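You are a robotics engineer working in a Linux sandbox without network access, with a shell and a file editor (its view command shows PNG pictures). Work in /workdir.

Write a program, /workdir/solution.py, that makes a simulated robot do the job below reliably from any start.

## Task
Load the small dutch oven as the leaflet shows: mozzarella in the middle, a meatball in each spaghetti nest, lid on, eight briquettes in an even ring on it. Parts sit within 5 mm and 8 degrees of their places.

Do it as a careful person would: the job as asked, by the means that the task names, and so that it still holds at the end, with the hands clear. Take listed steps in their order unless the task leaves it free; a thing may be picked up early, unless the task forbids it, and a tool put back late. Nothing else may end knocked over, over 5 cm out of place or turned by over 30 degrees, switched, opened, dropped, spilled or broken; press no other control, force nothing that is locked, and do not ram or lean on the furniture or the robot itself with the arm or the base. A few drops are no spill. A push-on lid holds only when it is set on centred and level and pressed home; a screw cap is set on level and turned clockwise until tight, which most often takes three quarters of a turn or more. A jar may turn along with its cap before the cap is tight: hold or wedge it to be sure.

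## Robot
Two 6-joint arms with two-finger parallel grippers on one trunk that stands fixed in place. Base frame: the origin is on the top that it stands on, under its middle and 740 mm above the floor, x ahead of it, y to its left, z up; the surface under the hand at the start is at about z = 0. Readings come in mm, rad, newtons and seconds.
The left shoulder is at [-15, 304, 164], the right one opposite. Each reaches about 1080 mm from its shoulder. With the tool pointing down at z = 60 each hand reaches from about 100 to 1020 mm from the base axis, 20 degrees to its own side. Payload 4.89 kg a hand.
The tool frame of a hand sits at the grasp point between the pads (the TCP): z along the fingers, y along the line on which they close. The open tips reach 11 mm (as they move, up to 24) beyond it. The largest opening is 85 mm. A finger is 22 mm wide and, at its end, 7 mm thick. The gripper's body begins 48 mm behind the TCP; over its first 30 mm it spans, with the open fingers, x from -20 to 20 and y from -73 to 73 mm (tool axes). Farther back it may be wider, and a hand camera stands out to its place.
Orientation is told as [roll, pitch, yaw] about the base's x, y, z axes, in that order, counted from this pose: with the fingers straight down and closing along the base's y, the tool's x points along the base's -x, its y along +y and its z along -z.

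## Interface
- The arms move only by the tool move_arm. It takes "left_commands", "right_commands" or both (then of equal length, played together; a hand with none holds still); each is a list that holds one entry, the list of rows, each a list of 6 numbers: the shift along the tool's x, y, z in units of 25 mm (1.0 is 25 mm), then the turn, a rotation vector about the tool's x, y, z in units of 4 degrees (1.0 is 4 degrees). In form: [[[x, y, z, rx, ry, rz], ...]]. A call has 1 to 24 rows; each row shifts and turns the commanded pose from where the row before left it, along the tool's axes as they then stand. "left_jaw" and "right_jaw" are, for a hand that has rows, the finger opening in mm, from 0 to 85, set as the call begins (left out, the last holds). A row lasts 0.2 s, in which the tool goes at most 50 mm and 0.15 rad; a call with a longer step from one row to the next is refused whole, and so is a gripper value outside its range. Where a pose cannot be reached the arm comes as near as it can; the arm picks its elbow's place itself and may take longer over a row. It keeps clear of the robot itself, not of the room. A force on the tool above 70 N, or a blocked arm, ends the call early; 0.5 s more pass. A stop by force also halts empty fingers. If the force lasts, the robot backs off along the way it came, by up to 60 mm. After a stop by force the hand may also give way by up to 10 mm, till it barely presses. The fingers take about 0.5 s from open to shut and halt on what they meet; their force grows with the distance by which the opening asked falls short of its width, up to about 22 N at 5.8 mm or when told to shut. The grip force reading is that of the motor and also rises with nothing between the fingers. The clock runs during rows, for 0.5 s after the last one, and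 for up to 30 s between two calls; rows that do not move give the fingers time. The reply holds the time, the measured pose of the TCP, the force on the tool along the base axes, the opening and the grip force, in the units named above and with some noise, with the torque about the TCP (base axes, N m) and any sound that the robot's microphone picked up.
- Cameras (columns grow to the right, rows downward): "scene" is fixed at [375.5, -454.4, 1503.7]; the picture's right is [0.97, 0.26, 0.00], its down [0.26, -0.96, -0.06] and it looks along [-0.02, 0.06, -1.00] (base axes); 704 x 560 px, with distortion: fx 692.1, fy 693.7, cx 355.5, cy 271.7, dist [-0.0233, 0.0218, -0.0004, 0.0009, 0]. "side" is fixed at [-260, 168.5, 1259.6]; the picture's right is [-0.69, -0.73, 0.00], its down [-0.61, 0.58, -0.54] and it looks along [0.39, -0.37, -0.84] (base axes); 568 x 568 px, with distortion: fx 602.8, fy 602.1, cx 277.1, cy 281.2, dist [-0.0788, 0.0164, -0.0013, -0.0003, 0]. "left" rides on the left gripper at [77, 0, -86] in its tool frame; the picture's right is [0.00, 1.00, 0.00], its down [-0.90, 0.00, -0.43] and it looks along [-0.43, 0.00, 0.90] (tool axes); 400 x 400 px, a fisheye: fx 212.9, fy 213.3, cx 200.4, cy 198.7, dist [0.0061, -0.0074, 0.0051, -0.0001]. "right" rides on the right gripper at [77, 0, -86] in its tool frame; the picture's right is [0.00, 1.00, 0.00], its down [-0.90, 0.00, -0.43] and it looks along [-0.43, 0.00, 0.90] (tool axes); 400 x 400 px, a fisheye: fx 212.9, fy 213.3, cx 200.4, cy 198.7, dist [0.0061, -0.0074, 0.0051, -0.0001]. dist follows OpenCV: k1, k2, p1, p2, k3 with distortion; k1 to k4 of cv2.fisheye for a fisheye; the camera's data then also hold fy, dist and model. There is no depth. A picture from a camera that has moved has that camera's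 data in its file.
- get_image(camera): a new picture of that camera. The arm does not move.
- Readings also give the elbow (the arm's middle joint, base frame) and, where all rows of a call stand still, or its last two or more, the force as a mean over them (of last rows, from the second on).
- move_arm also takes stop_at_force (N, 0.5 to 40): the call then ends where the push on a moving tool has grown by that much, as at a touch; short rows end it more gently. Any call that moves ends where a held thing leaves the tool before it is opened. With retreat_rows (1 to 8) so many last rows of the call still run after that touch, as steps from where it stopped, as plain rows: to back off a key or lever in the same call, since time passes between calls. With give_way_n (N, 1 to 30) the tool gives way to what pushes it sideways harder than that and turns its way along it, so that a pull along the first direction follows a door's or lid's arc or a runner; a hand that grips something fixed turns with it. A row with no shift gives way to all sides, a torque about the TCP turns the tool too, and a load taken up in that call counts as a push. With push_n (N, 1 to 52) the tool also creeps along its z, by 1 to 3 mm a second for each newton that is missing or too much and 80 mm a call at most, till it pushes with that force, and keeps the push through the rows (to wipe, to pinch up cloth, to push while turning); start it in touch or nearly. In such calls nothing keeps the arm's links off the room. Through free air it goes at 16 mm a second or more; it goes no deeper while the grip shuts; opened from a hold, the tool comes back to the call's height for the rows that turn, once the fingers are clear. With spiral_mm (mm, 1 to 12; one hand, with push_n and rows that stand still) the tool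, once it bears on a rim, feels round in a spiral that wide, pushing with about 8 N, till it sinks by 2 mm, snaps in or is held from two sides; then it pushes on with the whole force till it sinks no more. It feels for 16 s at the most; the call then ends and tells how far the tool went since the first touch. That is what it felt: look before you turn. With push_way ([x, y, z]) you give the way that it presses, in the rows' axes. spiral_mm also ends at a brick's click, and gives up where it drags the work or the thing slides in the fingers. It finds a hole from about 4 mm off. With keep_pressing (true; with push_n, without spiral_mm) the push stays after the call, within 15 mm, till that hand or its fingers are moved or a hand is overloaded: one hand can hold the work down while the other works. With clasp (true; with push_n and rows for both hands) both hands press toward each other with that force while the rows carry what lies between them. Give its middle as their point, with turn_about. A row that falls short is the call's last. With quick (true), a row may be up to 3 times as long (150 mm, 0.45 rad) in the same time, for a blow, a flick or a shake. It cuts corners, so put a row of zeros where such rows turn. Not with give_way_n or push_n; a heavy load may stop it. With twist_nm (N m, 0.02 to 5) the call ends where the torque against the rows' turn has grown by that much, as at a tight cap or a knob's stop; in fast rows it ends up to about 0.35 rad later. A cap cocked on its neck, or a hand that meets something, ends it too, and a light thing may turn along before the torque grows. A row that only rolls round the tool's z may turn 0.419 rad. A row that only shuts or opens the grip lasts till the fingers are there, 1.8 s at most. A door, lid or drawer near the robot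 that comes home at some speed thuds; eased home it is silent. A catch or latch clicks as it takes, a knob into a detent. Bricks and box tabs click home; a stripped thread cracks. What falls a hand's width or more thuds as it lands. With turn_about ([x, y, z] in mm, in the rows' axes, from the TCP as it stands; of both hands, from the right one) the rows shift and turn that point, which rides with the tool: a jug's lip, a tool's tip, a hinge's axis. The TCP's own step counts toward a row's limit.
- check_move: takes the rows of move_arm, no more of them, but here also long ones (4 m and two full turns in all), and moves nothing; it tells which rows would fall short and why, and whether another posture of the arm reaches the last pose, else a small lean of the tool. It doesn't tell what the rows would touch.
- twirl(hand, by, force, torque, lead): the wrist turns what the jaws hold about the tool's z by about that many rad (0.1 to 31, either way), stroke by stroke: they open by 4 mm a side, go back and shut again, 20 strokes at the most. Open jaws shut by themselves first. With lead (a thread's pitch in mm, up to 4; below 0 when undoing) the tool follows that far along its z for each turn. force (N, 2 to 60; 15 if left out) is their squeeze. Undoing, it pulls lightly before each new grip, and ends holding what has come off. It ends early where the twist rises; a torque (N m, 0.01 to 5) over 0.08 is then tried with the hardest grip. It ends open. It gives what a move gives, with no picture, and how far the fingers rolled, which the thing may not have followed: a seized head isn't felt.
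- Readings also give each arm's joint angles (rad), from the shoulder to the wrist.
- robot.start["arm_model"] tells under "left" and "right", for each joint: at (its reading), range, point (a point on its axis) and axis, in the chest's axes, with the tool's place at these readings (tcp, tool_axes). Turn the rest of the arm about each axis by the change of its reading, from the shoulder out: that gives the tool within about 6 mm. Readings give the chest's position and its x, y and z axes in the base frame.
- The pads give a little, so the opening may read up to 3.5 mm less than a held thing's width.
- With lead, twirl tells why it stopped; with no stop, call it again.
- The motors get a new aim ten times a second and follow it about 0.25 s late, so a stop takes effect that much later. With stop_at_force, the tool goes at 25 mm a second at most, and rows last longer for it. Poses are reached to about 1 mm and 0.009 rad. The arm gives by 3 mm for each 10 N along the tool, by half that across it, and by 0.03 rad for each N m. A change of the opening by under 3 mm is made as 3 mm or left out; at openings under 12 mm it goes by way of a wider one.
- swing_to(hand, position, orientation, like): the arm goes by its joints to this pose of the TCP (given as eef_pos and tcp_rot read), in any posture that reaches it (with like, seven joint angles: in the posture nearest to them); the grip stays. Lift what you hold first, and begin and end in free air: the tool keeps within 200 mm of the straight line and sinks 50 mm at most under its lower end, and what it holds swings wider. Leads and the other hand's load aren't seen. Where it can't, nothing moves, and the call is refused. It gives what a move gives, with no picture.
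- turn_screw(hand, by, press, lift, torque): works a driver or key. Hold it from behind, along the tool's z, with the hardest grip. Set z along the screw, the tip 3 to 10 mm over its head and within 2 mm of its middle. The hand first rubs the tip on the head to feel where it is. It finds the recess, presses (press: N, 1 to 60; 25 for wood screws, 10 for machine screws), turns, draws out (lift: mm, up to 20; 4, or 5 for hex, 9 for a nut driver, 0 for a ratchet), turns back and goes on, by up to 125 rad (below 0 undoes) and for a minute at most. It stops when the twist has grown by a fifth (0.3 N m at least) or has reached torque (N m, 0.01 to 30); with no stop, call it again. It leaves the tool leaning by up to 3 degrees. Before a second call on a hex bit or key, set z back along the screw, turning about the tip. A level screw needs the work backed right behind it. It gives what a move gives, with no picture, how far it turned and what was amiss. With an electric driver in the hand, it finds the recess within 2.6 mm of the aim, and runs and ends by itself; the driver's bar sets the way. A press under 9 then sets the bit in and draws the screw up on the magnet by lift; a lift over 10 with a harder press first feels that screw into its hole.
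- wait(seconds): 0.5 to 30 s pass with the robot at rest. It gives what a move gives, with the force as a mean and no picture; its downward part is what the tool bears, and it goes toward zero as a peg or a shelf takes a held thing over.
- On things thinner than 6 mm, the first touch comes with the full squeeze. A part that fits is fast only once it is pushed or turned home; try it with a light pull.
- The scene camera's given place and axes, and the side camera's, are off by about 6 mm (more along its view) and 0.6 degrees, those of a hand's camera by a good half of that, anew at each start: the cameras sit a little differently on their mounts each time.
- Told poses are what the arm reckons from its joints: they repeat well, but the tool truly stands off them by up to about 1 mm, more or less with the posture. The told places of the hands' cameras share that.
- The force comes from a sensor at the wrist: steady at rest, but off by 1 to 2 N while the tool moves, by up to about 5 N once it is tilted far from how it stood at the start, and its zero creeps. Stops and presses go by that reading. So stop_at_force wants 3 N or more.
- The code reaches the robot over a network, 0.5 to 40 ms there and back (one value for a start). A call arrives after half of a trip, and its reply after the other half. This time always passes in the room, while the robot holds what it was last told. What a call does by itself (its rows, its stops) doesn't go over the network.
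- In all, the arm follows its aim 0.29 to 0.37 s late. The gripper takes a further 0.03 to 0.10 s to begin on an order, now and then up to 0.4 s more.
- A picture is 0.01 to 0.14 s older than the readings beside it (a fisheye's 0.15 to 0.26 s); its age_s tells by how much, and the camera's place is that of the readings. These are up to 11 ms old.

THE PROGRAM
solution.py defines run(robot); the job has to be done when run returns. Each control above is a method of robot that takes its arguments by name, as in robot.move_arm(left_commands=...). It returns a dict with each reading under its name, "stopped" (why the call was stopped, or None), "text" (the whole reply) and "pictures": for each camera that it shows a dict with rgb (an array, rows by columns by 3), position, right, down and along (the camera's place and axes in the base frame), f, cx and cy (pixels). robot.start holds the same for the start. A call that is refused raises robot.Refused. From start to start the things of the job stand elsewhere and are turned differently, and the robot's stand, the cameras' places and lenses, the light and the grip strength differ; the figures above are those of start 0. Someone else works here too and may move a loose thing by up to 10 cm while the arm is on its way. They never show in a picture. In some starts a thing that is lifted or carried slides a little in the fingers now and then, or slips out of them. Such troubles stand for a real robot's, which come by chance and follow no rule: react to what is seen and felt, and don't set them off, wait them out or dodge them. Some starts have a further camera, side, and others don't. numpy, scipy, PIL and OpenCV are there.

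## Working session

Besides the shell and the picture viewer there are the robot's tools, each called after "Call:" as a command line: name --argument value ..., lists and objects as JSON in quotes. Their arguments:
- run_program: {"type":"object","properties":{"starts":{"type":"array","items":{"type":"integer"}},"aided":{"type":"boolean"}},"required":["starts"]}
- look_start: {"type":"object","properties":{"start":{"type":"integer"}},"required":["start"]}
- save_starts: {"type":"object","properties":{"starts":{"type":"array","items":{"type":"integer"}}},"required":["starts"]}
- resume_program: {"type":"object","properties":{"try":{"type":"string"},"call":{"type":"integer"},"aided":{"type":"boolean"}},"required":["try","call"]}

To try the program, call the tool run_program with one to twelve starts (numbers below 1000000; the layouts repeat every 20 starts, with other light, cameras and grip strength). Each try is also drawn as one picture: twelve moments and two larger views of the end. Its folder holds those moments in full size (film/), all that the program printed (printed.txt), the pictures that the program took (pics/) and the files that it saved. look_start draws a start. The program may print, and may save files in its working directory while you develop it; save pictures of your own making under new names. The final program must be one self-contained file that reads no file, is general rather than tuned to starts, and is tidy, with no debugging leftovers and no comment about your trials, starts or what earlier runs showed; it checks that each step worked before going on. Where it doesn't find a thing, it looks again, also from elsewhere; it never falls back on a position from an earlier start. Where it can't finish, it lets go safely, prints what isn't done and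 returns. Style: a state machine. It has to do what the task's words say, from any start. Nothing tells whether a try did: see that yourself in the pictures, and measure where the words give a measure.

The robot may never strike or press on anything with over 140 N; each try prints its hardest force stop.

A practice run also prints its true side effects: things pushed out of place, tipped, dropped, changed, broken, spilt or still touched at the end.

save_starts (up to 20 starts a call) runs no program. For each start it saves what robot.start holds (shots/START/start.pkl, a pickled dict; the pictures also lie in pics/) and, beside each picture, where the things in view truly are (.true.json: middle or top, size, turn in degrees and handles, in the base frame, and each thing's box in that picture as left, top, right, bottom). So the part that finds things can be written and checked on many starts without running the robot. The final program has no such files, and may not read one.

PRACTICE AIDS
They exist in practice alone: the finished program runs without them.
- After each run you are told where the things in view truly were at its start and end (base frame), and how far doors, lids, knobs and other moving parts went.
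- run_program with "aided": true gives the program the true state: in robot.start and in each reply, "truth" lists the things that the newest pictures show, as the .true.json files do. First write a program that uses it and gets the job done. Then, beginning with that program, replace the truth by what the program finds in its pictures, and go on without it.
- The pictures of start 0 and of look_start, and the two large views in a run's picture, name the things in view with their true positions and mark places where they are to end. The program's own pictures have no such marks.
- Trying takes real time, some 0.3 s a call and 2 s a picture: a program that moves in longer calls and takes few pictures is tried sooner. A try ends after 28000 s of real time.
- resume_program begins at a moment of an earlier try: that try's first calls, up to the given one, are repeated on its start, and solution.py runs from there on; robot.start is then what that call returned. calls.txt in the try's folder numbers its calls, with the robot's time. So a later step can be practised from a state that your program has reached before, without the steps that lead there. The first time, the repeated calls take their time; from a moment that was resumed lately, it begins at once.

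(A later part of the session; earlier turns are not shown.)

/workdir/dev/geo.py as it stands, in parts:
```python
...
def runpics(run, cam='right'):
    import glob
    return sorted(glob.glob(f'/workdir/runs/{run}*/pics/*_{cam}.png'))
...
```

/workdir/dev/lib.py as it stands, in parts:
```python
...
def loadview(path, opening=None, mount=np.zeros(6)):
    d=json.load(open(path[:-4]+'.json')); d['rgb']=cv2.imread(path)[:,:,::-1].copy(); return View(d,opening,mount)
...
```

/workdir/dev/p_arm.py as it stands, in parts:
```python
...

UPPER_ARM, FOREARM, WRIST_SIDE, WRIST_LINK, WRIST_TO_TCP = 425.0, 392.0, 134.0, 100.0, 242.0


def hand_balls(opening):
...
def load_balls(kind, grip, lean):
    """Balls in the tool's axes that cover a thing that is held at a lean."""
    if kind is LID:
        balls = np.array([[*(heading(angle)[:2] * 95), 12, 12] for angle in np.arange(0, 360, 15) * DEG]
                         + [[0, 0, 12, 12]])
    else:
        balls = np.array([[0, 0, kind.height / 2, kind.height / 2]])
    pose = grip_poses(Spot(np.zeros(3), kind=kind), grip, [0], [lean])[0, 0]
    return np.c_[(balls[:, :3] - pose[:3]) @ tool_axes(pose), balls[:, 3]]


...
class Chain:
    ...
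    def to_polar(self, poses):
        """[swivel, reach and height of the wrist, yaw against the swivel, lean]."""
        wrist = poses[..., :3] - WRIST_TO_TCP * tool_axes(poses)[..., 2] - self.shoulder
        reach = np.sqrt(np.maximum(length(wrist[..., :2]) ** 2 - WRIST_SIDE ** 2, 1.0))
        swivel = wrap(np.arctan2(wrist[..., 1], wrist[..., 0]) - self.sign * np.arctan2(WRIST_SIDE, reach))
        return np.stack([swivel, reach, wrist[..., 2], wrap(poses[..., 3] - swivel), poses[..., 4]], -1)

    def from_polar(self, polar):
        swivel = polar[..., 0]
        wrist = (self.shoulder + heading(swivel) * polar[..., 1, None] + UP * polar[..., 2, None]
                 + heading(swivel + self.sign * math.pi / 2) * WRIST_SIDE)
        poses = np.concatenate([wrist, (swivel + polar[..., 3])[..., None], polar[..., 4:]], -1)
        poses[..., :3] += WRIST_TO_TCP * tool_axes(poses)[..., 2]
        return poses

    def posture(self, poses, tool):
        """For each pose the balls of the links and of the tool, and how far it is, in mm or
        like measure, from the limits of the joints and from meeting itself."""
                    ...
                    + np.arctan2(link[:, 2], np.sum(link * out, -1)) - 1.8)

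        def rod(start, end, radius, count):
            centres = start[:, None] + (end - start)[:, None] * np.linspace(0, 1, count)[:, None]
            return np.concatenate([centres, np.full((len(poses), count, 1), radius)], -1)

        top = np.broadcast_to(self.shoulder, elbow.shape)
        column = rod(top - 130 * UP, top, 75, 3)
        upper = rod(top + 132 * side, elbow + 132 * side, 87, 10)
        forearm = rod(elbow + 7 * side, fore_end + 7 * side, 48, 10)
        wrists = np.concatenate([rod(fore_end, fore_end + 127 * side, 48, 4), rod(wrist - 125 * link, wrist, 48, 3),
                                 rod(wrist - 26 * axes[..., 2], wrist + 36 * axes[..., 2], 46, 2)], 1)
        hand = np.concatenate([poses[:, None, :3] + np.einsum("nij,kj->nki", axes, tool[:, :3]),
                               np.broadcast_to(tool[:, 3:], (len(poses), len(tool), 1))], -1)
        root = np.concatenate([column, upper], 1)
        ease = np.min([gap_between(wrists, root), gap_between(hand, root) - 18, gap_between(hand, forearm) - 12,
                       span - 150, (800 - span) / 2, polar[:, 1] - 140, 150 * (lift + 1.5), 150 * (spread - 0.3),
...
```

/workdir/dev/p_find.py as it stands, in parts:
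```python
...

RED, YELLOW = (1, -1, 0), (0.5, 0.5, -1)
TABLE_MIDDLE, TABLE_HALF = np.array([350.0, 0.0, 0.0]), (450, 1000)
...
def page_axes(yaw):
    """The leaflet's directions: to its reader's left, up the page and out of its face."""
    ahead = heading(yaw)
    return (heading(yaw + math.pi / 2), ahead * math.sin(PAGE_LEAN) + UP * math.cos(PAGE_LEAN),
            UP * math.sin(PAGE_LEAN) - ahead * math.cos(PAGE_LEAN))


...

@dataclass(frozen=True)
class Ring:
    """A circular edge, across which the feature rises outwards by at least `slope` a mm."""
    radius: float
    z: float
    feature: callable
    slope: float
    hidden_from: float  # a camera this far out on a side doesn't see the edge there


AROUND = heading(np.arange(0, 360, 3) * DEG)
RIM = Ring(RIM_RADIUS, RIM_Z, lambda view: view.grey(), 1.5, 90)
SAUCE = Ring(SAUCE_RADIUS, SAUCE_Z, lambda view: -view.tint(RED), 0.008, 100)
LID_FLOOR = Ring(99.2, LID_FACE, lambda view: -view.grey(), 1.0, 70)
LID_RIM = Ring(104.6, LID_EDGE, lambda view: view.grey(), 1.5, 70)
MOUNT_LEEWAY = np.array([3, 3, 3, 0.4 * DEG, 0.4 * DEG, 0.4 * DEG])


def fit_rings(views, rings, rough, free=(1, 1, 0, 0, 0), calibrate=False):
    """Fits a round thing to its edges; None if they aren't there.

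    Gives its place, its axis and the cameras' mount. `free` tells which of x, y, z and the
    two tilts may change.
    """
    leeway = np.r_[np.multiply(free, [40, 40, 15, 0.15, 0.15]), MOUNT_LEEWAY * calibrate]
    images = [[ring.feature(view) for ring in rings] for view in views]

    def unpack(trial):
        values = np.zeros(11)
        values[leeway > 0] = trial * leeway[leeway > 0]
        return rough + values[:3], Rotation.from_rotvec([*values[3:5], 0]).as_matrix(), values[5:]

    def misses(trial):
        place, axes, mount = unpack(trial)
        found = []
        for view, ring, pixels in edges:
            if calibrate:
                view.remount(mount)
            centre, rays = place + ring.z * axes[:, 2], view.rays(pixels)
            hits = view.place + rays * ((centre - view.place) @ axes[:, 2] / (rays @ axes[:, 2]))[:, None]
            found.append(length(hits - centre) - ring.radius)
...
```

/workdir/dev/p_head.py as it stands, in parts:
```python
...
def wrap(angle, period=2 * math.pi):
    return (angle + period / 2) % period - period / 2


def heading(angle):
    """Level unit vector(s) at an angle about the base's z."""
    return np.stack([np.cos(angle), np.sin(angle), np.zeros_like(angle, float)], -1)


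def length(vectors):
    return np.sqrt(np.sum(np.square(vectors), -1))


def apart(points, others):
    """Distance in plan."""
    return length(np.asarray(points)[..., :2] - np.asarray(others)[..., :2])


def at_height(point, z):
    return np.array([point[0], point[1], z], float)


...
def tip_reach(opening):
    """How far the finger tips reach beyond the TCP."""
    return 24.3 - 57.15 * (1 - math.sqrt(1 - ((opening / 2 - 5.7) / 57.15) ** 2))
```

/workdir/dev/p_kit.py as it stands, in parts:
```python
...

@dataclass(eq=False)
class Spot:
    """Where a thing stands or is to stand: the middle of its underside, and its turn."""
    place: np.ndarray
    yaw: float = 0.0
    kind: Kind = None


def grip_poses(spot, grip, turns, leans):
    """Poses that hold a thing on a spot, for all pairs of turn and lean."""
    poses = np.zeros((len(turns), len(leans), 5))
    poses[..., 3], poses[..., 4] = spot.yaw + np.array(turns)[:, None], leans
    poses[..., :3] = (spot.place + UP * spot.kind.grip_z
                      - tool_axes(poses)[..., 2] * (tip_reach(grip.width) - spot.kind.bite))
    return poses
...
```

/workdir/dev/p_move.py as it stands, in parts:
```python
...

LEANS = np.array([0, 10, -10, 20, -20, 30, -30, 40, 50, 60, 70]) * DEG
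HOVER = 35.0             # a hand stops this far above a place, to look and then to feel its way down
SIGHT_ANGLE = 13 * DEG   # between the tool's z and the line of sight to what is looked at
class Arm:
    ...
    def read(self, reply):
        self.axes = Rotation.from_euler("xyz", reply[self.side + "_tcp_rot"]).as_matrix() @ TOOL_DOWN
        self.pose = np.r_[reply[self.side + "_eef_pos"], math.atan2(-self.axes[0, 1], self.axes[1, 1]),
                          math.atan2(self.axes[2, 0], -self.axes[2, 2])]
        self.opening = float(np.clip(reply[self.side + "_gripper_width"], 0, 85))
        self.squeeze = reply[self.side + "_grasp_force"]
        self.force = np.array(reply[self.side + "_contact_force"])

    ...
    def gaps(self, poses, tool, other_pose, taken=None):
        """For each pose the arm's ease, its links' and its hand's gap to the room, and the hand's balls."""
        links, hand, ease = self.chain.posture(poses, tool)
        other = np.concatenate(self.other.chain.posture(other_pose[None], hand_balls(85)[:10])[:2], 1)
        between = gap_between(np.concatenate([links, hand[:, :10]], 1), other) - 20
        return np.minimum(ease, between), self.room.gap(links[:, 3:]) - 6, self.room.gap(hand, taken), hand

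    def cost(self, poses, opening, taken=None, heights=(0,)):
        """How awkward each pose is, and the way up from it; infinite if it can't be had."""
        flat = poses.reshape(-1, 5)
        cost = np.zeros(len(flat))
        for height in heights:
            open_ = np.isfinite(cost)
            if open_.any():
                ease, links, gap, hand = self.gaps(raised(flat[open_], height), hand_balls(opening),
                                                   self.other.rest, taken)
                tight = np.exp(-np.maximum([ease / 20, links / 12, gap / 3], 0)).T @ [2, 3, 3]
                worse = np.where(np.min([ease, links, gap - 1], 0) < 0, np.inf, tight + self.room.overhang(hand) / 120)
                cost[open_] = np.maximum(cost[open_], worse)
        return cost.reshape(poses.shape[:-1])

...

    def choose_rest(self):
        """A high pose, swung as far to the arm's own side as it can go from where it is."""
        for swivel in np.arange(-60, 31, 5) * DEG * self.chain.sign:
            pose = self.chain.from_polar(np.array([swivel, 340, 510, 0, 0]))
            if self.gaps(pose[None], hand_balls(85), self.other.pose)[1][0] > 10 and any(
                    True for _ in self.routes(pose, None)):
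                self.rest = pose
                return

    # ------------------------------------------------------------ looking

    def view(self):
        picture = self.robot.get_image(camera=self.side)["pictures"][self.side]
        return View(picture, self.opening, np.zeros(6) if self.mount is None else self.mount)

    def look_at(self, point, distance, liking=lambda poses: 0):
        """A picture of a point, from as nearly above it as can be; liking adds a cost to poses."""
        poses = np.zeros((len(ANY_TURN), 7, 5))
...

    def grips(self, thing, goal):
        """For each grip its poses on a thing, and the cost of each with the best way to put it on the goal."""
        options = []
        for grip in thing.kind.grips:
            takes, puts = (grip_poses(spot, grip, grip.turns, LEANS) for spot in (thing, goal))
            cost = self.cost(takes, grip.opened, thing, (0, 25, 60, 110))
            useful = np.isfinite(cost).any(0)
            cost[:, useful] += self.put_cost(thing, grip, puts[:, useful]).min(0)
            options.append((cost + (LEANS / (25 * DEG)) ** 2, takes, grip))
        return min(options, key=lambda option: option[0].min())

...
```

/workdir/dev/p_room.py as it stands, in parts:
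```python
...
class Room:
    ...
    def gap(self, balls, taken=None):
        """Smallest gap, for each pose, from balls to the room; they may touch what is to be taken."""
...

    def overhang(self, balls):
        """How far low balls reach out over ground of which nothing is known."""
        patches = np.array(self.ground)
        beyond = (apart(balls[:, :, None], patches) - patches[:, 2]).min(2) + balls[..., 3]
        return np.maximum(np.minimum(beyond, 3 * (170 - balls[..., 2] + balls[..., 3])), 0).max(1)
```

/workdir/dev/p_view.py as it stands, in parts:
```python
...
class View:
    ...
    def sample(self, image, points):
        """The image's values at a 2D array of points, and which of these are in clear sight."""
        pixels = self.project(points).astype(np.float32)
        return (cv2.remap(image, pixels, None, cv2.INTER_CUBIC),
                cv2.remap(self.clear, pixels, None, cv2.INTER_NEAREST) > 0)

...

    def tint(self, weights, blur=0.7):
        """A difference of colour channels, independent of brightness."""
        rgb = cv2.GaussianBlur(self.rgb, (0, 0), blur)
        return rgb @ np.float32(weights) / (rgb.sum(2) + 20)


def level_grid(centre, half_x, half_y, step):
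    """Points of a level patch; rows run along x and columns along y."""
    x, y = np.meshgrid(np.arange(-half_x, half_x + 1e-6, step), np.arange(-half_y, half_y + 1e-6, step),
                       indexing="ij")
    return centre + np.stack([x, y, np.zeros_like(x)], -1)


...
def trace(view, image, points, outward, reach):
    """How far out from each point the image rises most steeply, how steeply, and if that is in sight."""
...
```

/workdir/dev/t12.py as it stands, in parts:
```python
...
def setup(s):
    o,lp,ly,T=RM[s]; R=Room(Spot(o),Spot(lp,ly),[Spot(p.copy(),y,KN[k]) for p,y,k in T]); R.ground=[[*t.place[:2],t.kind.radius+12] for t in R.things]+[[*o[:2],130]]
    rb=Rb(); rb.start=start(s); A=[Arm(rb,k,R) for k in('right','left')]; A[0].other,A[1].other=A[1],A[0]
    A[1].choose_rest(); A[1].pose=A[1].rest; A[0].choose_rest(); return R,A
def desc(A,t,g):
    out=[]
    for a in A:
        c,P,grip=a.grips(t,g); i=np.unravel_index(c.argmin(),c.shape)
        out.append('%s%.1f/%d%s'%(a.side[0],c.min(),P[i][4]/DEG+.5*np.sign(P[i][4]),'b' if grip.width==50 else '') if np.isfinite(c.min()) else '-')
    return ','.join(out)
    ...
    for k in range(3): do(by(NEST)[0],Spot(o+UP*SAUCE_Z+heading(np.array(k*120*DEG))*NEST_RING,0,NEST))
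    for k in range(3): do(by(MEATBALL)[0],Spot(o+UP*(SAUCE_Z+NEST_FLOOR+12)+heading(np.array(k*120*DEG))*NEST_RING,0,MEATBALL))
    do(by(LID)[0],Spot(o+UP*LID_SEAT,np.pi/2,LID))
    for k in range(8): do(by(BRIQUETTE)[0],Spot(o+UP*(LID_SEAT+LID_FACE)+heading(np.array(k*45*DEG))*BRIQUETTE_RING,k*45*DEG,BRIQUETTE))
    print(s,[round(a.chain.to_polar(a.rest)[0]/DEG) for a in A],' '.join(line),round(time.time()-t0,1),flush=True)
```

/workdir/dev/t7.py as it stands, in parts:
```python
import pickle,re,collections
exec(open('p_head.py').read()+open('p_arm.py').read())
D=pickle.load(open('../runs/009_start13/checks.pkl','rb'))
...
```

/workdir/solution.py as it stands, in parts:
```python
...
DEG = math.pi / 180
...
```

View /workdir/pics/a.png

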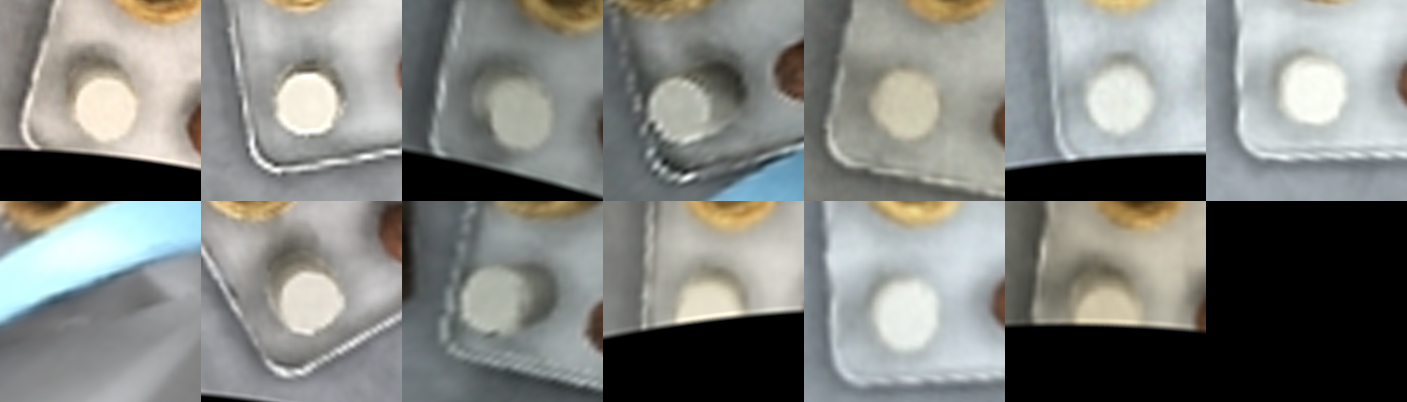

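```bash
cd /workdir/dev; python3 - <<'E'
s=open('p_view.py').read()
s=s.replace('''    def tint(self, weights, blur=0.7):
        """A difference of colour channels, independent of brightness."""
        rgb = cv2.GaussianBlur(self.rgb, (0, 0), blur)
        return rgb @ np.float32(weights) / (rgb.sum(2) + 20)
''','''    def tint(self, weights, blur=0.7):
        """A difference of colour channels, free of brightness and of the camera's colour cast."""
        rgb = cv2.GaussianBlur(self.rgb, (0, 0), blur)
        tint = rgb @ np.float32(weights) / (rgb.sum(2) + 20)
        return tint - np.median(tint[(self.clear > 0) & (np.ptp(rgb, axis=2) < 0.2 * rgb.mean(2) + 2)])

    def sees(self, point):
        return self.sample(self.clear, point[None, None])[1].item()
''')
open('p_view.py','w').write(s)

s=open('p_kit.py').read()
a=s.index('@dataclass(frozen=True)\nclass Grip'); b=s.index('@dataclass(eq=False)')
s=s[:a]+'''@dataclass(frozen=True)
class Grip:
    """One way to take a thing, with the openings to come with, to ask for and to let go with."""
    turns: tuple  # yaws of the hand against the thing's
    width: float
    opened: float
    shut: float
    released: float


@dataclass(frozen=True)
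class Kind:
    name: str
    radius: float
    height: float
    grip_z: float         # the pads hold it this far above its underside ...
    bite: float           # ... and the tips reach this far past that point
    grips: tuple
    profile: tuple = ()   # (radius, z) of the edges that can make its outline
    colour: tuple = None  # red less green and green less blue, where it has a colour
    period: float = 0.0   # it looks the same after this turn; 0 if it is round


def rounded(radius, height, power):
    """The profile of a body that bulges like a ball (power 2) or a pillow."""
    return tuple((radius * (1 - abs(share) ** power) ** (1 / power), height * (1 + share) / 2)
                 for share in np.linspace(-0.9, 0.9, 19))


ANY_TURN = tuple(np.arange(0, 360, 15) * DEG)
SQUARE_TURNS = tuple(np.arange(0, 360, 90) * DEG)
MOZZARELLA = Kind("mozzarella", 18, 22, 16, 6, (Grip(ANY_TURN, 36, 46, 34.5, 42),), ((17.2, 21.5),))
NEST = Kind("nest", 27, 26, 18, 7, (Grip(ANY_TURN, 52, 63, 49.5, 59),), ((25.5, 3), (26.3, 23)), (0.077, 0.129))
MEATBALL = Kind("meatball", 14.5, 27, 13.5, 2.5, (Grip(ANY_TURN, 29, 39, 25, 35),), rounded(14.3, 27, 2), (0.13, 0.066))
BRIQUETTE = Kind("briquette", 22, 26, 13, 4, (Grip(SQUARE_TURNS, 41, 49, 36, 45), Grip(SQUARE_TURNS, 41, 45.5, 36, 45)),
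                 rounded(20.5, 26, 2.6), period=math.pi / 2)
LID = Kind("lid", LID_RADIUS, LID_TOP, 45, 16, (Grip(SQUARE_TURNS[::2], BAR_WIDTH, 34, 0, 30),
                                                Grip(SQUARE_TURNS[1::2], BAR_LENGTH, 68, 0, 64)), period=math.pi)
FOOD = (MOZZARELLA, NEST, MEATBALL)


'''+s[b:]
s=s.replace('''    kind: Kind = None

''','''    kind: Kind = None
    brim: float = 0.0  # the finger tips have to stay above this
    tilt: float = 0.0

    @property
    def middle(self):
        return self.place + UP * self.kind.height / 2

''',1)
s=s.replace('''    return poses


def raised''','''    lowest = poses[..., 2] - tip_reach(grip.width) * np.cos(leans) - 11 * abs(np.sin(leans))
    poses[..., 2] += np.maximum(spot.brim - lowest, 0)
    return poses


def raised''')
open('p_kit.py','w').write(s)

s=open('p_room.py').read()
a=s.index('    def overhang')
s=s[:a]+'''    def beyond(self, balls):
        """How far balls lie outside the ground on which the kit was seen."""
        patches = np.array(self.ground)
        return (apart(balls[:, :, None], patches) - patches[:, 2]).min(2)

    def overhang(self, balls):
        """How far low balls reach out over unknown ground."""
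        reach = np.minimum(self.beyond(balls), 3 * (170 - balls[..., 2]) + 2 * balls[..., 3]) + balls[..., 3]
        return np.maximum(reach, 0).max(1)

    def unknown_gap(self, balls):
        """Gap to what may stand on unknown ground: the farther out, the higher it may be."""
        flank = (balls[..., 2] - 2.5 * (self.beyond(balls) - 110)) / 2.7
        return (np.maximum(flank, balls[..., 2] - 280) - balls[..., 3]).min(1)

    def lid(self):
        return next((thing for thing in self.things if thing.kind is LID), None)

    def covered(self):
        return self.lid() is not None and self.lid().place[2] > RIM_Z / 2

    def support(self, kind, place):
        """The height of what a part at a place would stand on."""
        if self.lid() and apart(place, self.lid().place) < LID_RADIUS:
            return self.lid().place[2] + LID_FACE
        if apart(place, self.oven.place) > RIM_RADIUS:
            return TRAY_Z
        nested = kind is MEATBALL and any(t.kind is NEST and apart(t.place, place) < 12 for t in self.things)
        return SAUCE_Z + NEST_FLOOR * nested

    def hides(self, eye, point):
        """Whether the leaflet, whose drawings look like parts, lies on a line of sight."""
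        left, upward, face = page_axes(self.leaflet.yaw)
        before, behind = (eye - self.leaflet.place) @ face, (point - self.leaflet.place) @ face
        hit = eye + (point - eye) * before / (before - behind + 1e-9) - self.leaflet.place
        return before * behind < 0 and abs(hit @ left) < PAGE_WIDTH / 2 + 15 and hit @ upward < PAGE_HEIGHT + 25


'''
open('p_room.py','w').write(s)

s=open('p_move.py').read()
s=s.replace("LEANS = np.array([0, 10, -10, 20, -20, 30, -30, 40, 50, 60, 70]) * DEG","LEANS = np.array([0, 7, -7, 14, -14, 21, -21, 28, -28, 35, 42, 49]) * DEG")
s=s.replace("        return np.minimum(ease, between), self.room.gap(links[:, 3:]) - 6, self.room.gap(hand, taken), hand",
"""        gap = np.minimum(self.room.gap(hand, taken), self.room.unknown_gap(hand))
        return np.minimum(ease, between), self.room.gap(links[:, 3:]) - 6, gap, hand

    def swivel_range(self):
        \"\"\"The swivels that the shoulder's drum, which sticks out sideways, can get to past the oven.\"\"\"
        swivels = np.arange(-160, 161) * DEG
        drum = self.chain.shoulder + DRUM_OFFSET * heading(swivels + self.chain.sign * math.pi / 2)
        free = self.room.gap(np.c_[drum, np.full(len(drum), DRUM_RADIUS)][:, None]) > 6
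        stretches, _ = ndimage.label(free)
        own = stretches == stretches[np.argmin(abs(swivels - self.chain.to_polar(self.pose)[0]) + 9 * ~free)]
        return swivels[own].min(), swivels[own].max()""")
s=s.replace("        cost = np.zeros(len(flat))\n","""        swivel, (least, most) = self.chain.to_polar(flat)[:, 0], self.swivel_range()
        cost = np.where((swivel < least) | (swivel > most), np.inf, 0.0)
""")
s=s.replace("np.min([ease, links, gap - 1], 0) < 0","np.min([ease, links, gap - 0.5], 0) < 0")
a=s.index('    def choose_rest'); b=s.index('    # ------------------------------------------------------------ looking')
s=s[:a]+'''    def choose_rest(self):
        """A high pose, swung as far to the arm's own side as the oven lets it."""
        least, most = self.swivel_range()
        swivel = np.clip(-60 * DEG * self.chain.sign, least + 8 * DEG, most - 8 * DEG)
        self.rest = self.chain.from_polar(np.array([swivel, 340, 510, 0, 0]))

'''+s[b:]
a=s.index('    def grips(self')
s=s[:a]+'''    def best_grip(self, thing, goal):
        """The best grip for a thing: the cost of its poses, with the best way to put it on the goal."""
        options = []
        for rank, grip in enumerate(thing.kind.grips):
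            takes, puts = (grip_poses(spot, grip, grip.turns, LEANS) for spot in (thing, goal))
            cost = self.cost(takes, grip.opened, thing, WAY_UP) + (LEANS / (25 * DEG)) ** 2 + rank
            useful = np.isfinite(cost).any(0)
            cost[:, useful] += self.cost(puts[:, useful], grip.released, thing, WAY_UP).min(0)
            options.append((cost, takes, grip))
        return min(options, key=lambda option: option[0].min())


'''
s=s.replace("HOVER = 35.0  ","WAY_UP = (0, 25, 60, 110)\nHOVER = 35.0  ")
open('p_move.py','w').write(s)
s=open('p_arm.py').read()
s=s.replace("425.0, 392.0, 134.0, 100.0, 242.0\n","425.0, 392.0, 134.0, 100.0, 242.0\nDRUM_OFFSET, DRUM_RADIUS = 132.0, 87.0\n")
s=s.replace("rod(top + 132 * side, elbow + 132 * side, 87, 10)","rod(top + DRUM_OFFSET * side, elbow + DRUM_OFFSET * side, DRUM_RADIUS, 10)")
s=s.replace("grip_poses(Spot(np.zeros(3), kind=kind), grip, [0], [lean])","grip_poses(Spot(np.zeros(3), kind=kind), grip, [0], np.array([lean]))")
open('p_arm.py','w').write(s)
s=open('p_find.py').read()
s=s.replace("RED, YELLOW = (1, -1, 0), (0.5, 0.5, -1)","RED, GREEN, YELLOW = (1, -1, 0), (0, 1, -1), (0.5, 0.5, -1)")
s+='''def outline_match(view, image, grid, step, points, normals, noise):
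    """For each cell of a level grid, how well the image's slopes point out of an outline round it."""
    values, seen = view.sample(image, grid)
    seen = ndimage.binary_erosion(seen, iterations=2).astype(np.float32)
    slopes = np.array([ndimage.gaussian_filter(values, 1.2, order=order) / step for order in ((1, 0), (0, 1))])
    slopes *= seen / np.sqrt(np.sum(slopes ** 2, 0) + noise ** 2)
    cells = np.round(points[:, :2] / step).astype(int)
    half, sums = abs(cells).max(), []
    for layer, weights in ((slopes[0], normals[:, 0]), (slopes[1], normals[:, 1]), (seen, 1.0)):
        kernel = np.zeros((2 * half + 1,) * 2, np.float32)
        np.add.at(kernel, tuple(cells.T + half), weights / len(cells))
        sums.append(cv2.filter2D(layer, -1, kernel, borderType=cv2.BORDER_CONSTANT))
    return (sums[0] + sums[1]) / np.maximum(sums[2], 0.7)


def peaks(score, grid, step, spacing, least):
    """The cells that are best within a spacing, best first."""
    top = (score == ndimage.maximum_filter(score, 2 * round(spacing / step) + 1)) & (score > least)
    return grid[top][np.argsort(-score[top])]


def spot_lids(view, centre, reach):
    """Rough places, best first, of what may be the lid on the level of a centre."""
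    step = 3.0
    grid = level_grid(centre + UP * LID_EDGE, reach + LID_RADIUS, reach + LID_RADIUS, step)
    score = outline_match(view, np.log(view.grey() + 8), grid, step, AROUND * LID_RIM.radius, AROUND, 0.03)
    return [place - UP * LID_EDGE for place in peaks(score, grid, step, 60, 0.4) if apart(place, centre) < reach]


def find_bar(views, place, axes):
    """The direction of the lid's handle, from the long edges of its bar and from its posts."""
    angles = np.arange(0, 180, 0.5) * DEG
    along, across = heading(angles)[:, None] @ axes.T, heading(angles + math.pi / 2)[:, None] @ axes.T
    middle = place + axes[:, 2] * (LID_TOP - 1.5) + along * np.linspace(-20, 20, 15)[:, None]
    score = 0
    for view in views:
        grey = np.log(view.grey(0.6) + 8)
        bands, seen = zip(*(view.sample(grey, middle + across * shift) for shift in np.arange(-12, 12.1, 0.5)))
        seen = np.array(seen[1:]) & np.array(seen[:-1])
        score = score + np.sum(((np.diff(bands, axis=0) * seen).sum(2) / (seen.sum(2) + 3)) ** 2, 0)
    score = ndimage.gaussian_filter1d(score, 2, mode="wrap")
    find_bar.dbg = score.max() / np.median(score)
    return angles[score.argmax()]


def fit_lid(views, rough, free=(1, 1, 1, 0, 0)):
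    fit = fit_rings(views, (LID_FLOOR, LID_RIM), rough, free)
    return fit and Spot(fit[0], find_bar(views, *fit[:2]), LID, tilt=math.acos(min(fit[1][2, 2], 1)))


# ---------------------------------------------------------------- finding the small parts

def unlike(view, kind):
    """An image that is low on a kind of part and rises at its outline."""
    if kind.colour:
        return np.hypot(view.tint(RED) - kind.colour[0], view.tint(GREEN) - kind.colour[1]) * 5
    return np.log(view.grey() + 8) * (-1 if kind is MOZZARELLA else 1)


def plan_outline(kind, yaw):
    """A part's outline of radius 1, seen from above, and its outward normals."""
    power, way = 3.0 if kind.period else 2.0, AROUND[::2]
    points = way / np.sum(abs(way) ** power, 1, keepdims=True) ** (1 / power)
    normals = np.sign(points) * abs(points) ** (power - 1)
    turn = Rotation.from_rotvec(UP * yaw)
    return turn.apply(points), turn.apply(normals / length(normals)[:, None])


def silhouette(view, spot):
    """The points of a part that make its outline in a view, and their outward normals."""
    outline, normals = plan_outline(spot.kind, spot.yaw)
    radii, heights = np.array(spot.kind.profile).T
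    points = spot.place + outline[:, None] * radii[:, None] + UP * heights[:, None]
    spread = np.sum((points - view.place) * normals[:, None], -1) / (view.place[2] - points[..., 2])
    return points[np.arange(len(points)), spread.argmax(1)], normals


def spot_parts(view, kind, centre, reach):
    """Rough spots, best first, of what may be parts of a kind on the level of a centre."""
    radius, z = max(kind.profile)
    step, image = 1.5, unlike(view, kind)
    grid = level_grid(centre + UP * z, reach + radius, reach + radius, step)
    yaws = np.arange(0, kind.period or 1e-3, 15 * DEG)
    scores = np.array([outline_match(view, image, grid, step, points * radius, normals, 0.012)
                       for points, normals in (plan_outline(kind, yaw) for yaw in yaws)])
    cells = peaks(scores.max(0), np.moveaxis(np.indices(grid.shape[:2]), 0, -1), step, radius * 0.8, 0.42)
    return [Spot(grid[row, column] - UP * z, yaws[scores[:, row, column].argmax()], kind)
            for row, column in cells[:30] if apart(grid[row, column], centre) < reach]


def fit_part(views, rough, sink=0.01):
    """Fits a part to its outline, letting its height change by about `sink`; None if it isn't one."""
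    kind, spot = rough.kind, replace(rough)
    images = [unlike(view, kind) for view in views]
    for reach in (6, 4, 2.5, 2.5):
        terms, offsets, trust = [], [], []
        for view, image in zip(views, images):
            points, normals = silhouette(view, spot)
            offset, slope, seen = trace(view, image, points, normals, reach)
            rise = np.sum((points - view.place) * normals, 1) / (view.place[2] - points[:, 2])
            turn = np.cross(points - spot.place, normals)[:, 2]
            terms.append(np.c_[normals[:, :2], rise, turn, np.ones(len(rise))][seen])
            offsets.append(offset[seen])
            trust.append(np.clip(slope[seen] / 0.03 - 0.2, 0, 1))
        terms, offsets, trust = np.concatenate(terms), np.concatenate(offsets), np.concatenate(trust)
        if len(offsets) < 22 * len(views):
            return None
        prior = np.diag((2 / np.array([30, 30, sink, 1, 0.6])) ** 2)
        pull = prior @ [0, 0, rough.place[2] - spot.place[2], 0, 0]
        change = np.zeros(5)
        for softness in (reach, 2, 1, 0.7, 0.7):
            weights = trust / (1 + ((offsets - terms @ change) / softness) ** 2)
            change = np.linalg.solve(terms.T * weights @ terms + prior, terms.T * weights @ offsets + pull)
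        spot.place, spot.yaw = spot.place + change[:3], spot.yaw + change[3]
    fit_part.dbg = np.mean(trust * (abs(offsets - terms @ change) < 1.0)), change[4]
    return spot if fit_part.dbg[0] > 0.45 and looks_like(views[0], spot) else None


def looks_like(view, spot):
    """Whether the top of a spot has its kind's colour."""
    kind = spot.kind
    shares = np.array([0.75, 0.85] if kind is NEST else [0.25, 0.55])[:, None, None]
    top = spot.place + UP * kind.height * 0.9 + AROUND * kind.radius * shares
    (red, green, grey), seen = zip(*(view.sample(image, top) for image in (view.tint(RED), view.tint(GREEN), view.grey())))
    if seen[0].mean() < 0.3:
        return False
    red, green, grey = (np.median(values[seen[0]]) for values in (red, green, grey))
    looks_like.dbg = red, green, grey / np.percentile(view.grey()[view.clear > 0], 90)
    if kind.colour:
        return math.hypot(red - kind.colour[0], green - kind.colour[1]) < 0.04
    light = looks_like.dbg[2]
    return abs(red) < 0.03 and abs(green - 0.005) < 0.035 and (light > 0.85 if kind is MOZZARELLA else light < 0.8)


'''
open('p_find.py','w').write(s)
E
sed -i 's/a.grips(t,g)/a.best_grip(t,g)/; s/Spot(o+UP\*(SAUCE_Z+NEST_FLOOR+12)+heading(np.array(k\*120\*DEG))\*NEST_RING,0,MEATBALL)/Spot(o+UP*(SAUCE_Z+NEST_FLOOR)+heading(np.array(k*120*DEG))*NEST_RING,0,MEATBALL,SAUCE_Z+27)/; s/k\*45\*DEG,BRIQUETTE))/k*45*DEG,BRIQUETTE,LID_SEAT+LID_FACE+7))/' t12.py
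python3 t12.py 0 2 7 9 11 15 17
cat > t15.py <<'E'
from t12 import *
np.set_printoptions(precision=2,suppress=True,linewidth=200)
M=np.load('M13.npy'); V=[loadview(f,85,M) for f in runpics('005')]; R,A=setup(13)
for i in (7,11,12,13,14,15,16,17,18,19,20):
    v=V[i]; t0=time.time(); out=[]
    for kind in (*FOOD,BRIQUETTE):
        T=[t for t in R.things if t.kind is kind]; rough=spot_parts(v,kind,at_height(v.place,4),350 if i==7 else 200)
        for r in rough:
            f=fit_part([v],r)
            if f:
                t=min(T,key=lambda t:apart(t.place,f.place)); out.append('%s%s%s q%.2f g%.1f'%(kind.name[:2],(f.place-t.place)[:2].round(1),round(wrap(f.yaw-t.yaw,np.pi/2)/DEG) if kind.period else '',*fit_part.dbg))
        out.append('(%d)'%len(rough))
    print(i,' '.join(out),round(time.time()-t0,1))
for i in (7,8,22,23,24,25,26):
    L=spot_lids(V[i],at_height(V[i].place,0),400); f=[fit_lid([V[i]],l) for l in L]; print(i,L,[(x.place,round(x.yaw/DEG,1)) for x in f if x],find_bar.dbg)
E
python3 t15.py
```

```text
0 [-42, 60] mo:r0.8/-7,l1.6/14 ne:r0.5/0,l2.2/7 ne:r1.1/-7,l2.7/-14 ne:r1.3/14,l2.6/-21 me:r2.1/7,l2.5/14 me:r2.2/7,l2.7/-14 me:r2.4/-14,l3.5/-21 li:-,- br:r0.7/0,l2.7/14 br:r1.7/0,l2.1/0 br:r1.8/0,l2.2/-7 br:r2.1/7,l3.9/14 br:r2.9/21,- br:-,- br:r2.7/14,- br:r2.0/0,l5.7/42 3.7
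2 [-60, 60] mo:r0.8/7,l3.6/35 ne:r0.5/0,- ne:r1.4/-14,- ne:r1.7/21,- me:r2.2/7,l4.5/28 me:r2.5/14,- me:r3.1/-21,- li:r3.0/21,- br:r0.6/0,l4.5/35 br:r1.7/0,l5.5/42 br:r2.0/7,l4.8/35 br:r2.5/14,l4.7/28 br:r4.8/-7,- br:r2.9/14,- br:r1.9/0,- br:r1.6/0,- 3.2
7 [-36, 60] mo:r0.6/-7,l0.8/-7 ne:r0.4/0,l0.8/0 ne:r0.7/0,l1.8/-14 ne:r1.0/-7,l1.4/14 me:r2.0/-7,l2.1/-7 me:r2.1/7,l2.3/-7 me:r2.2/-7,l2.4/-14 li:-,- br:r0.6/0,l1.0/7 br:r1.7/0,l1.6/0 br:r1.7/0,l1.5/0 br:r1.8/0,l2.4/-7 br:r2.1/-7,l7.0/42 br:r2.0/0,l3.4/-7 br:r2.0/0,l2.3/0 br:r1.7/0,l2.3/-7 4.2
9 [-12, 60] mo:r1.1/14,l0.8/-7 ne:r0.9/7,l0.7/7 ne:r0.7/0,l1.5/7 ne:r1.1/14,l1.6/-14 me:r2.1/-7,l2.1/-7 me:r2.1/7,l2.2/-7 me:r2.3/-14,l2.5/-14 li:-,- br:r0.7/0,l1.5/14 br:r1.5/0,l1.6/0 br:r1.5/0,l1.6/0 br:r1.7/0,l2.1/0 br:r2.1/-7,l4.4/21 br:r3.2/21,l3.0/-7 br:r3.7/14,l2.5/7 br:r2.1/-7,l2.2/-14 4.1
11 [-36, 60] mo:r0.7/-7,l1.0/-7 ne:r0.5/0,l1.2/7 ne:r0.9/-7,l1.7/-7 ne:r1.1/14,l1.6/14 me:r2.1/-7,l2.2/-7 me:r2.2/7,l2.4/-14 me:r2.3/-14,l3.0/-21 li:-,- br:r0.7/0,l1.9/14 br:r1.5/0,l1.9/0 br:r1.5/0,l1.8/0 br:r1.7/0,l3.6/-21 br:r2.6/-14,- br:r4.9/7,- br:r2.6/7,- br:r1.9/0,l3.3/-21 4.0
15 [-60, 60] mo:-,l3.2/28 ne:-,l1.7/14 ne:-,l1.4/14 ne:r2.2/-14,l1.0/14 me:-,l3.7/28 me:-,l3.2/28 me:r4.7/-28,l2.8/21 li:r1.5/21,- br:r1.6/14,l0.6/0 br:r2.2/7,l1.7/0 br:r1.6/0,l1.7/0 br:r1.6/0,l1.7/0 br:r3.6/-14,l1.6/0 br:r2.8/-14,l1.5/0 br:r2.4/-14,l1.5/0 br:r2.1/-7,l1.6/0 2.4
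17 [-60, 60] mo:r0.9/7,l3.7/28 ne:r0.7/0,- ne:r1.5/-14,- ne:r2.0/21,- me:r2.5/14,l4.7/-28 me:r3.0/21,- me:r4.0/28,- li:r4.8/-28,- br:r0.6/0,l4.5/35 br:r1.7/0,l5.6/42 br:r1.9/7,l4.8/35 br:r2.5/14,l4.7/28 br:r4.8/-7,- br:r2.9/14,- br:r1.9/0,- br:r1.7/0,- 2.7
7 mo[ -48.4 -199.9] q0.51 g-0.4 mo[ 347.2 -423.5] q0.45 g0.7 (26) ne[ 0.7 -1.5] q0.95 g-0.7 ne[ 0.4 -2.6] q0.88 g-0.7 (4) me[ 1.1 -1.3] q0.93 g-0.6 me[ 1.4 -2.1] q1.00 g-1.0 (29) br[-0.2 -1.3]2 q0.95 g0.3 br[-0.5 -1. ]4 q0.88 g0.2 br[-1.4 -0.7]2 q0.87 g0.3 br[-0.8 -1.6]2 q0.80 g0.2 br[  53. -189.]-43 q0.45 g-0.2 (27) 3.4
11 mo[ 0.4 -1.6] q0.93 g-0.6 mo[  55.7 -206.5] q0.53 g0.3 (21) ne[-1.8 -0.7] q1.00 g-0.7 ne[-2.3 -0.7] q0.97 g-0.6 ne[-1.7  0.5] q1.00 g-0.7 (4) me[-0.8 -0.7] q1.00 g-0.5 me[-1.7 -0.5] q1.00 g-0.5 me[-1.5 -0.2] q1.00 g-0.5 (10) (7) 1.7
12 mo[ 0.8 -2.2] q0.80 g-0.3 mo[  62.5 -136.9] q0.46 g0.1 mo[  55.9 -202.7] q0.53 g-0.1 (21) ne[-1.  -0.3] q1.00 g-0.8 ne[-0.6  0.8] q0.92 g-0.6 ne[-0.9 -0.7] q0.98 g-0.5 (5) me[-0.6 -0.1] q1.00 g-0.2 me[ 0.2 -0.6] q1.00 g-0.1 me[-0.6  0.3] q1.00 g-0.1 (11) (11) 1.9
13 mo[ 0.8 -1.8] q0.87 g-0.2 mo[  56.  -131.7] q0.46 g0.4 (24) ne[-1.   0.8] q1.00 g-0.8 ne[-1.1 -0.3] q0.96 g-0.5 ne[-0.3  1.2] q0.95 g-0.5 (7) me[ 0.6 -0.2] q1.00 g0.1 me[0.  0.6] q1.00 g0.1 me[-0.1  0.9] q1.00 g-0.1 (12) (12) 2.0
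14 mo[ 0.8 -3.5] q0.79 g-0.1 mo[  8.1 -96.6] q0.50 g0.5 (16) ne[-0.7  1.1] q1.00 g-0.7 ne[-1.2 -1.4] q1.00 g-0.6 ne[-0.5 -0.3] q0.92 g-0.3 (4) me[ 0.1 -0.3] q1.00 g0.1 me[ 0.8 -0.8] q1.00 g0.1 me[0.2 0.2] q1.00 g0.3 (9) (12) 2.0
15 mo[ 1.  -2.8] q0.92 g-0.1 mo[  55.8 -207. ] q0.55 g0.3 mo[ 92.7 -11.3] q0.54 g0.0 (20) ne[-0.5  0.9] q1.00 g-0.6 ne[-0.9 -1.4] q1.00 g-0.5 ne[-0.9 -0.6] q0.87 g-0.6 (5) me[-0.6 -0.1] q1.00 g-0.2 me[ 0.2 -0.8] q1.00 g-0.3 me[-0.7  0.4] q1.00 g0.1 (9) br[-1.6  0.4]-1 q0.78 g0.4 (15) 1.8
16 (22) (1) (5) br[-2.5  0. ]0 q1.00 g0.4 br[-1.9  0.1]0 q1.00 g0.3 br[-1.7 -0.6]-1 q1.00 g0.4 br[-1.4 -0.3]-1 q1.00 g0.3 br[-2.2 -0.5]-1 q1.00 g0.4 br[-2.7 -0.5]-1 q1.00 g0.4 br[-1.9 -0.6]-1 q1.00 g0.3 br[-2.3  0.2]-1 q1.00 g0.4 (16) 1.2
17 (21) (2) (3) br[-1.   0.7]0 q1.00 g0.5 br[-1.  0.]0 q1.00 g0.5 br[-0.6  0.7]0 q1.00 g0.5 br[-0.6  0.1]0 q1.00 g0.4 br[-0.5 -0.4]-1 q0.98 g0.4 br[-0.1  0.7]0 q0.99 g0.5 br[-1.2  1.4]1 q0.89 g0.4 (18) 1.3
18 (30) (3) (3) br[-0.6  0.5]0 q1.00 g0.6 br[-0.6  0.3]0 q0.99 g0.3 br[0.3 0.6]1 q0.90 g0.5 br[-0.1  0.7]0 q1.00 g0.6 br[-1.2 -0. ]0 q0.85 g0.4 br[-0.2 -0.6]-1 q0.91 g0.6 (19) 1.4
19 (30) (0) (2) br[-0.1  0.4]0 q1.00 g0.6 br[-0.5 -0.2]-1 q0.94 g0.4 br[0.5 0.4]0 q1.00 g0.6 br[-0.8 -0.3]0 q1.00 g0.4 br[-1.   1.1]0 q0.91 g0.4 br[-0.5  0.4]-1 q1.00 g0.6 br[-2.4 -9. ]-10 q0.49 g-0.1 br[-2.7 -5.6]-5 q0.52 g0.1 (18) 1.2
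20 (23) (0) (2) br[-0.7 -0.1]0 q1.00 g0.5 br[-1.4  0.9]0 q1.00 g0.5 br[-0.9  0.5]0 q1.00 g0.5 br[-1.2  0.3]0 q1.00 g0.3 br[-0.6  0.5]0 q1.00 g0.6 br[-1.2 -0.2]-1 q1.00 g0.4 br[-0.5 -0.8]-2 q0.80 g0.3 br[-1.4 -0.6]-3 q0.82 g0.3 br[ 1.  34.4]-1 q0.46 g-0.2 br[ 0.9 33.5]3 q0.47 g0.0 br[11.8  4.2]-2 q0.58 g-0.1 (18) 1.3Traceback (most recent call last):
  File "/workdir/dev/t15.py", line 15, in <module>
    L=spot_lids(V[i],at_height(V[i].place,0),400); f=[fit_lid([V[i]],l) for l in L]; print(i,L,[(x.place,round(x.yaw/DEG,1)) for x in f if x],find_bar.dbg)
                                                                                                                                              ^^^^^^^^^^^^
AttributeError: 'function' object has no attribute 'dbg'
```

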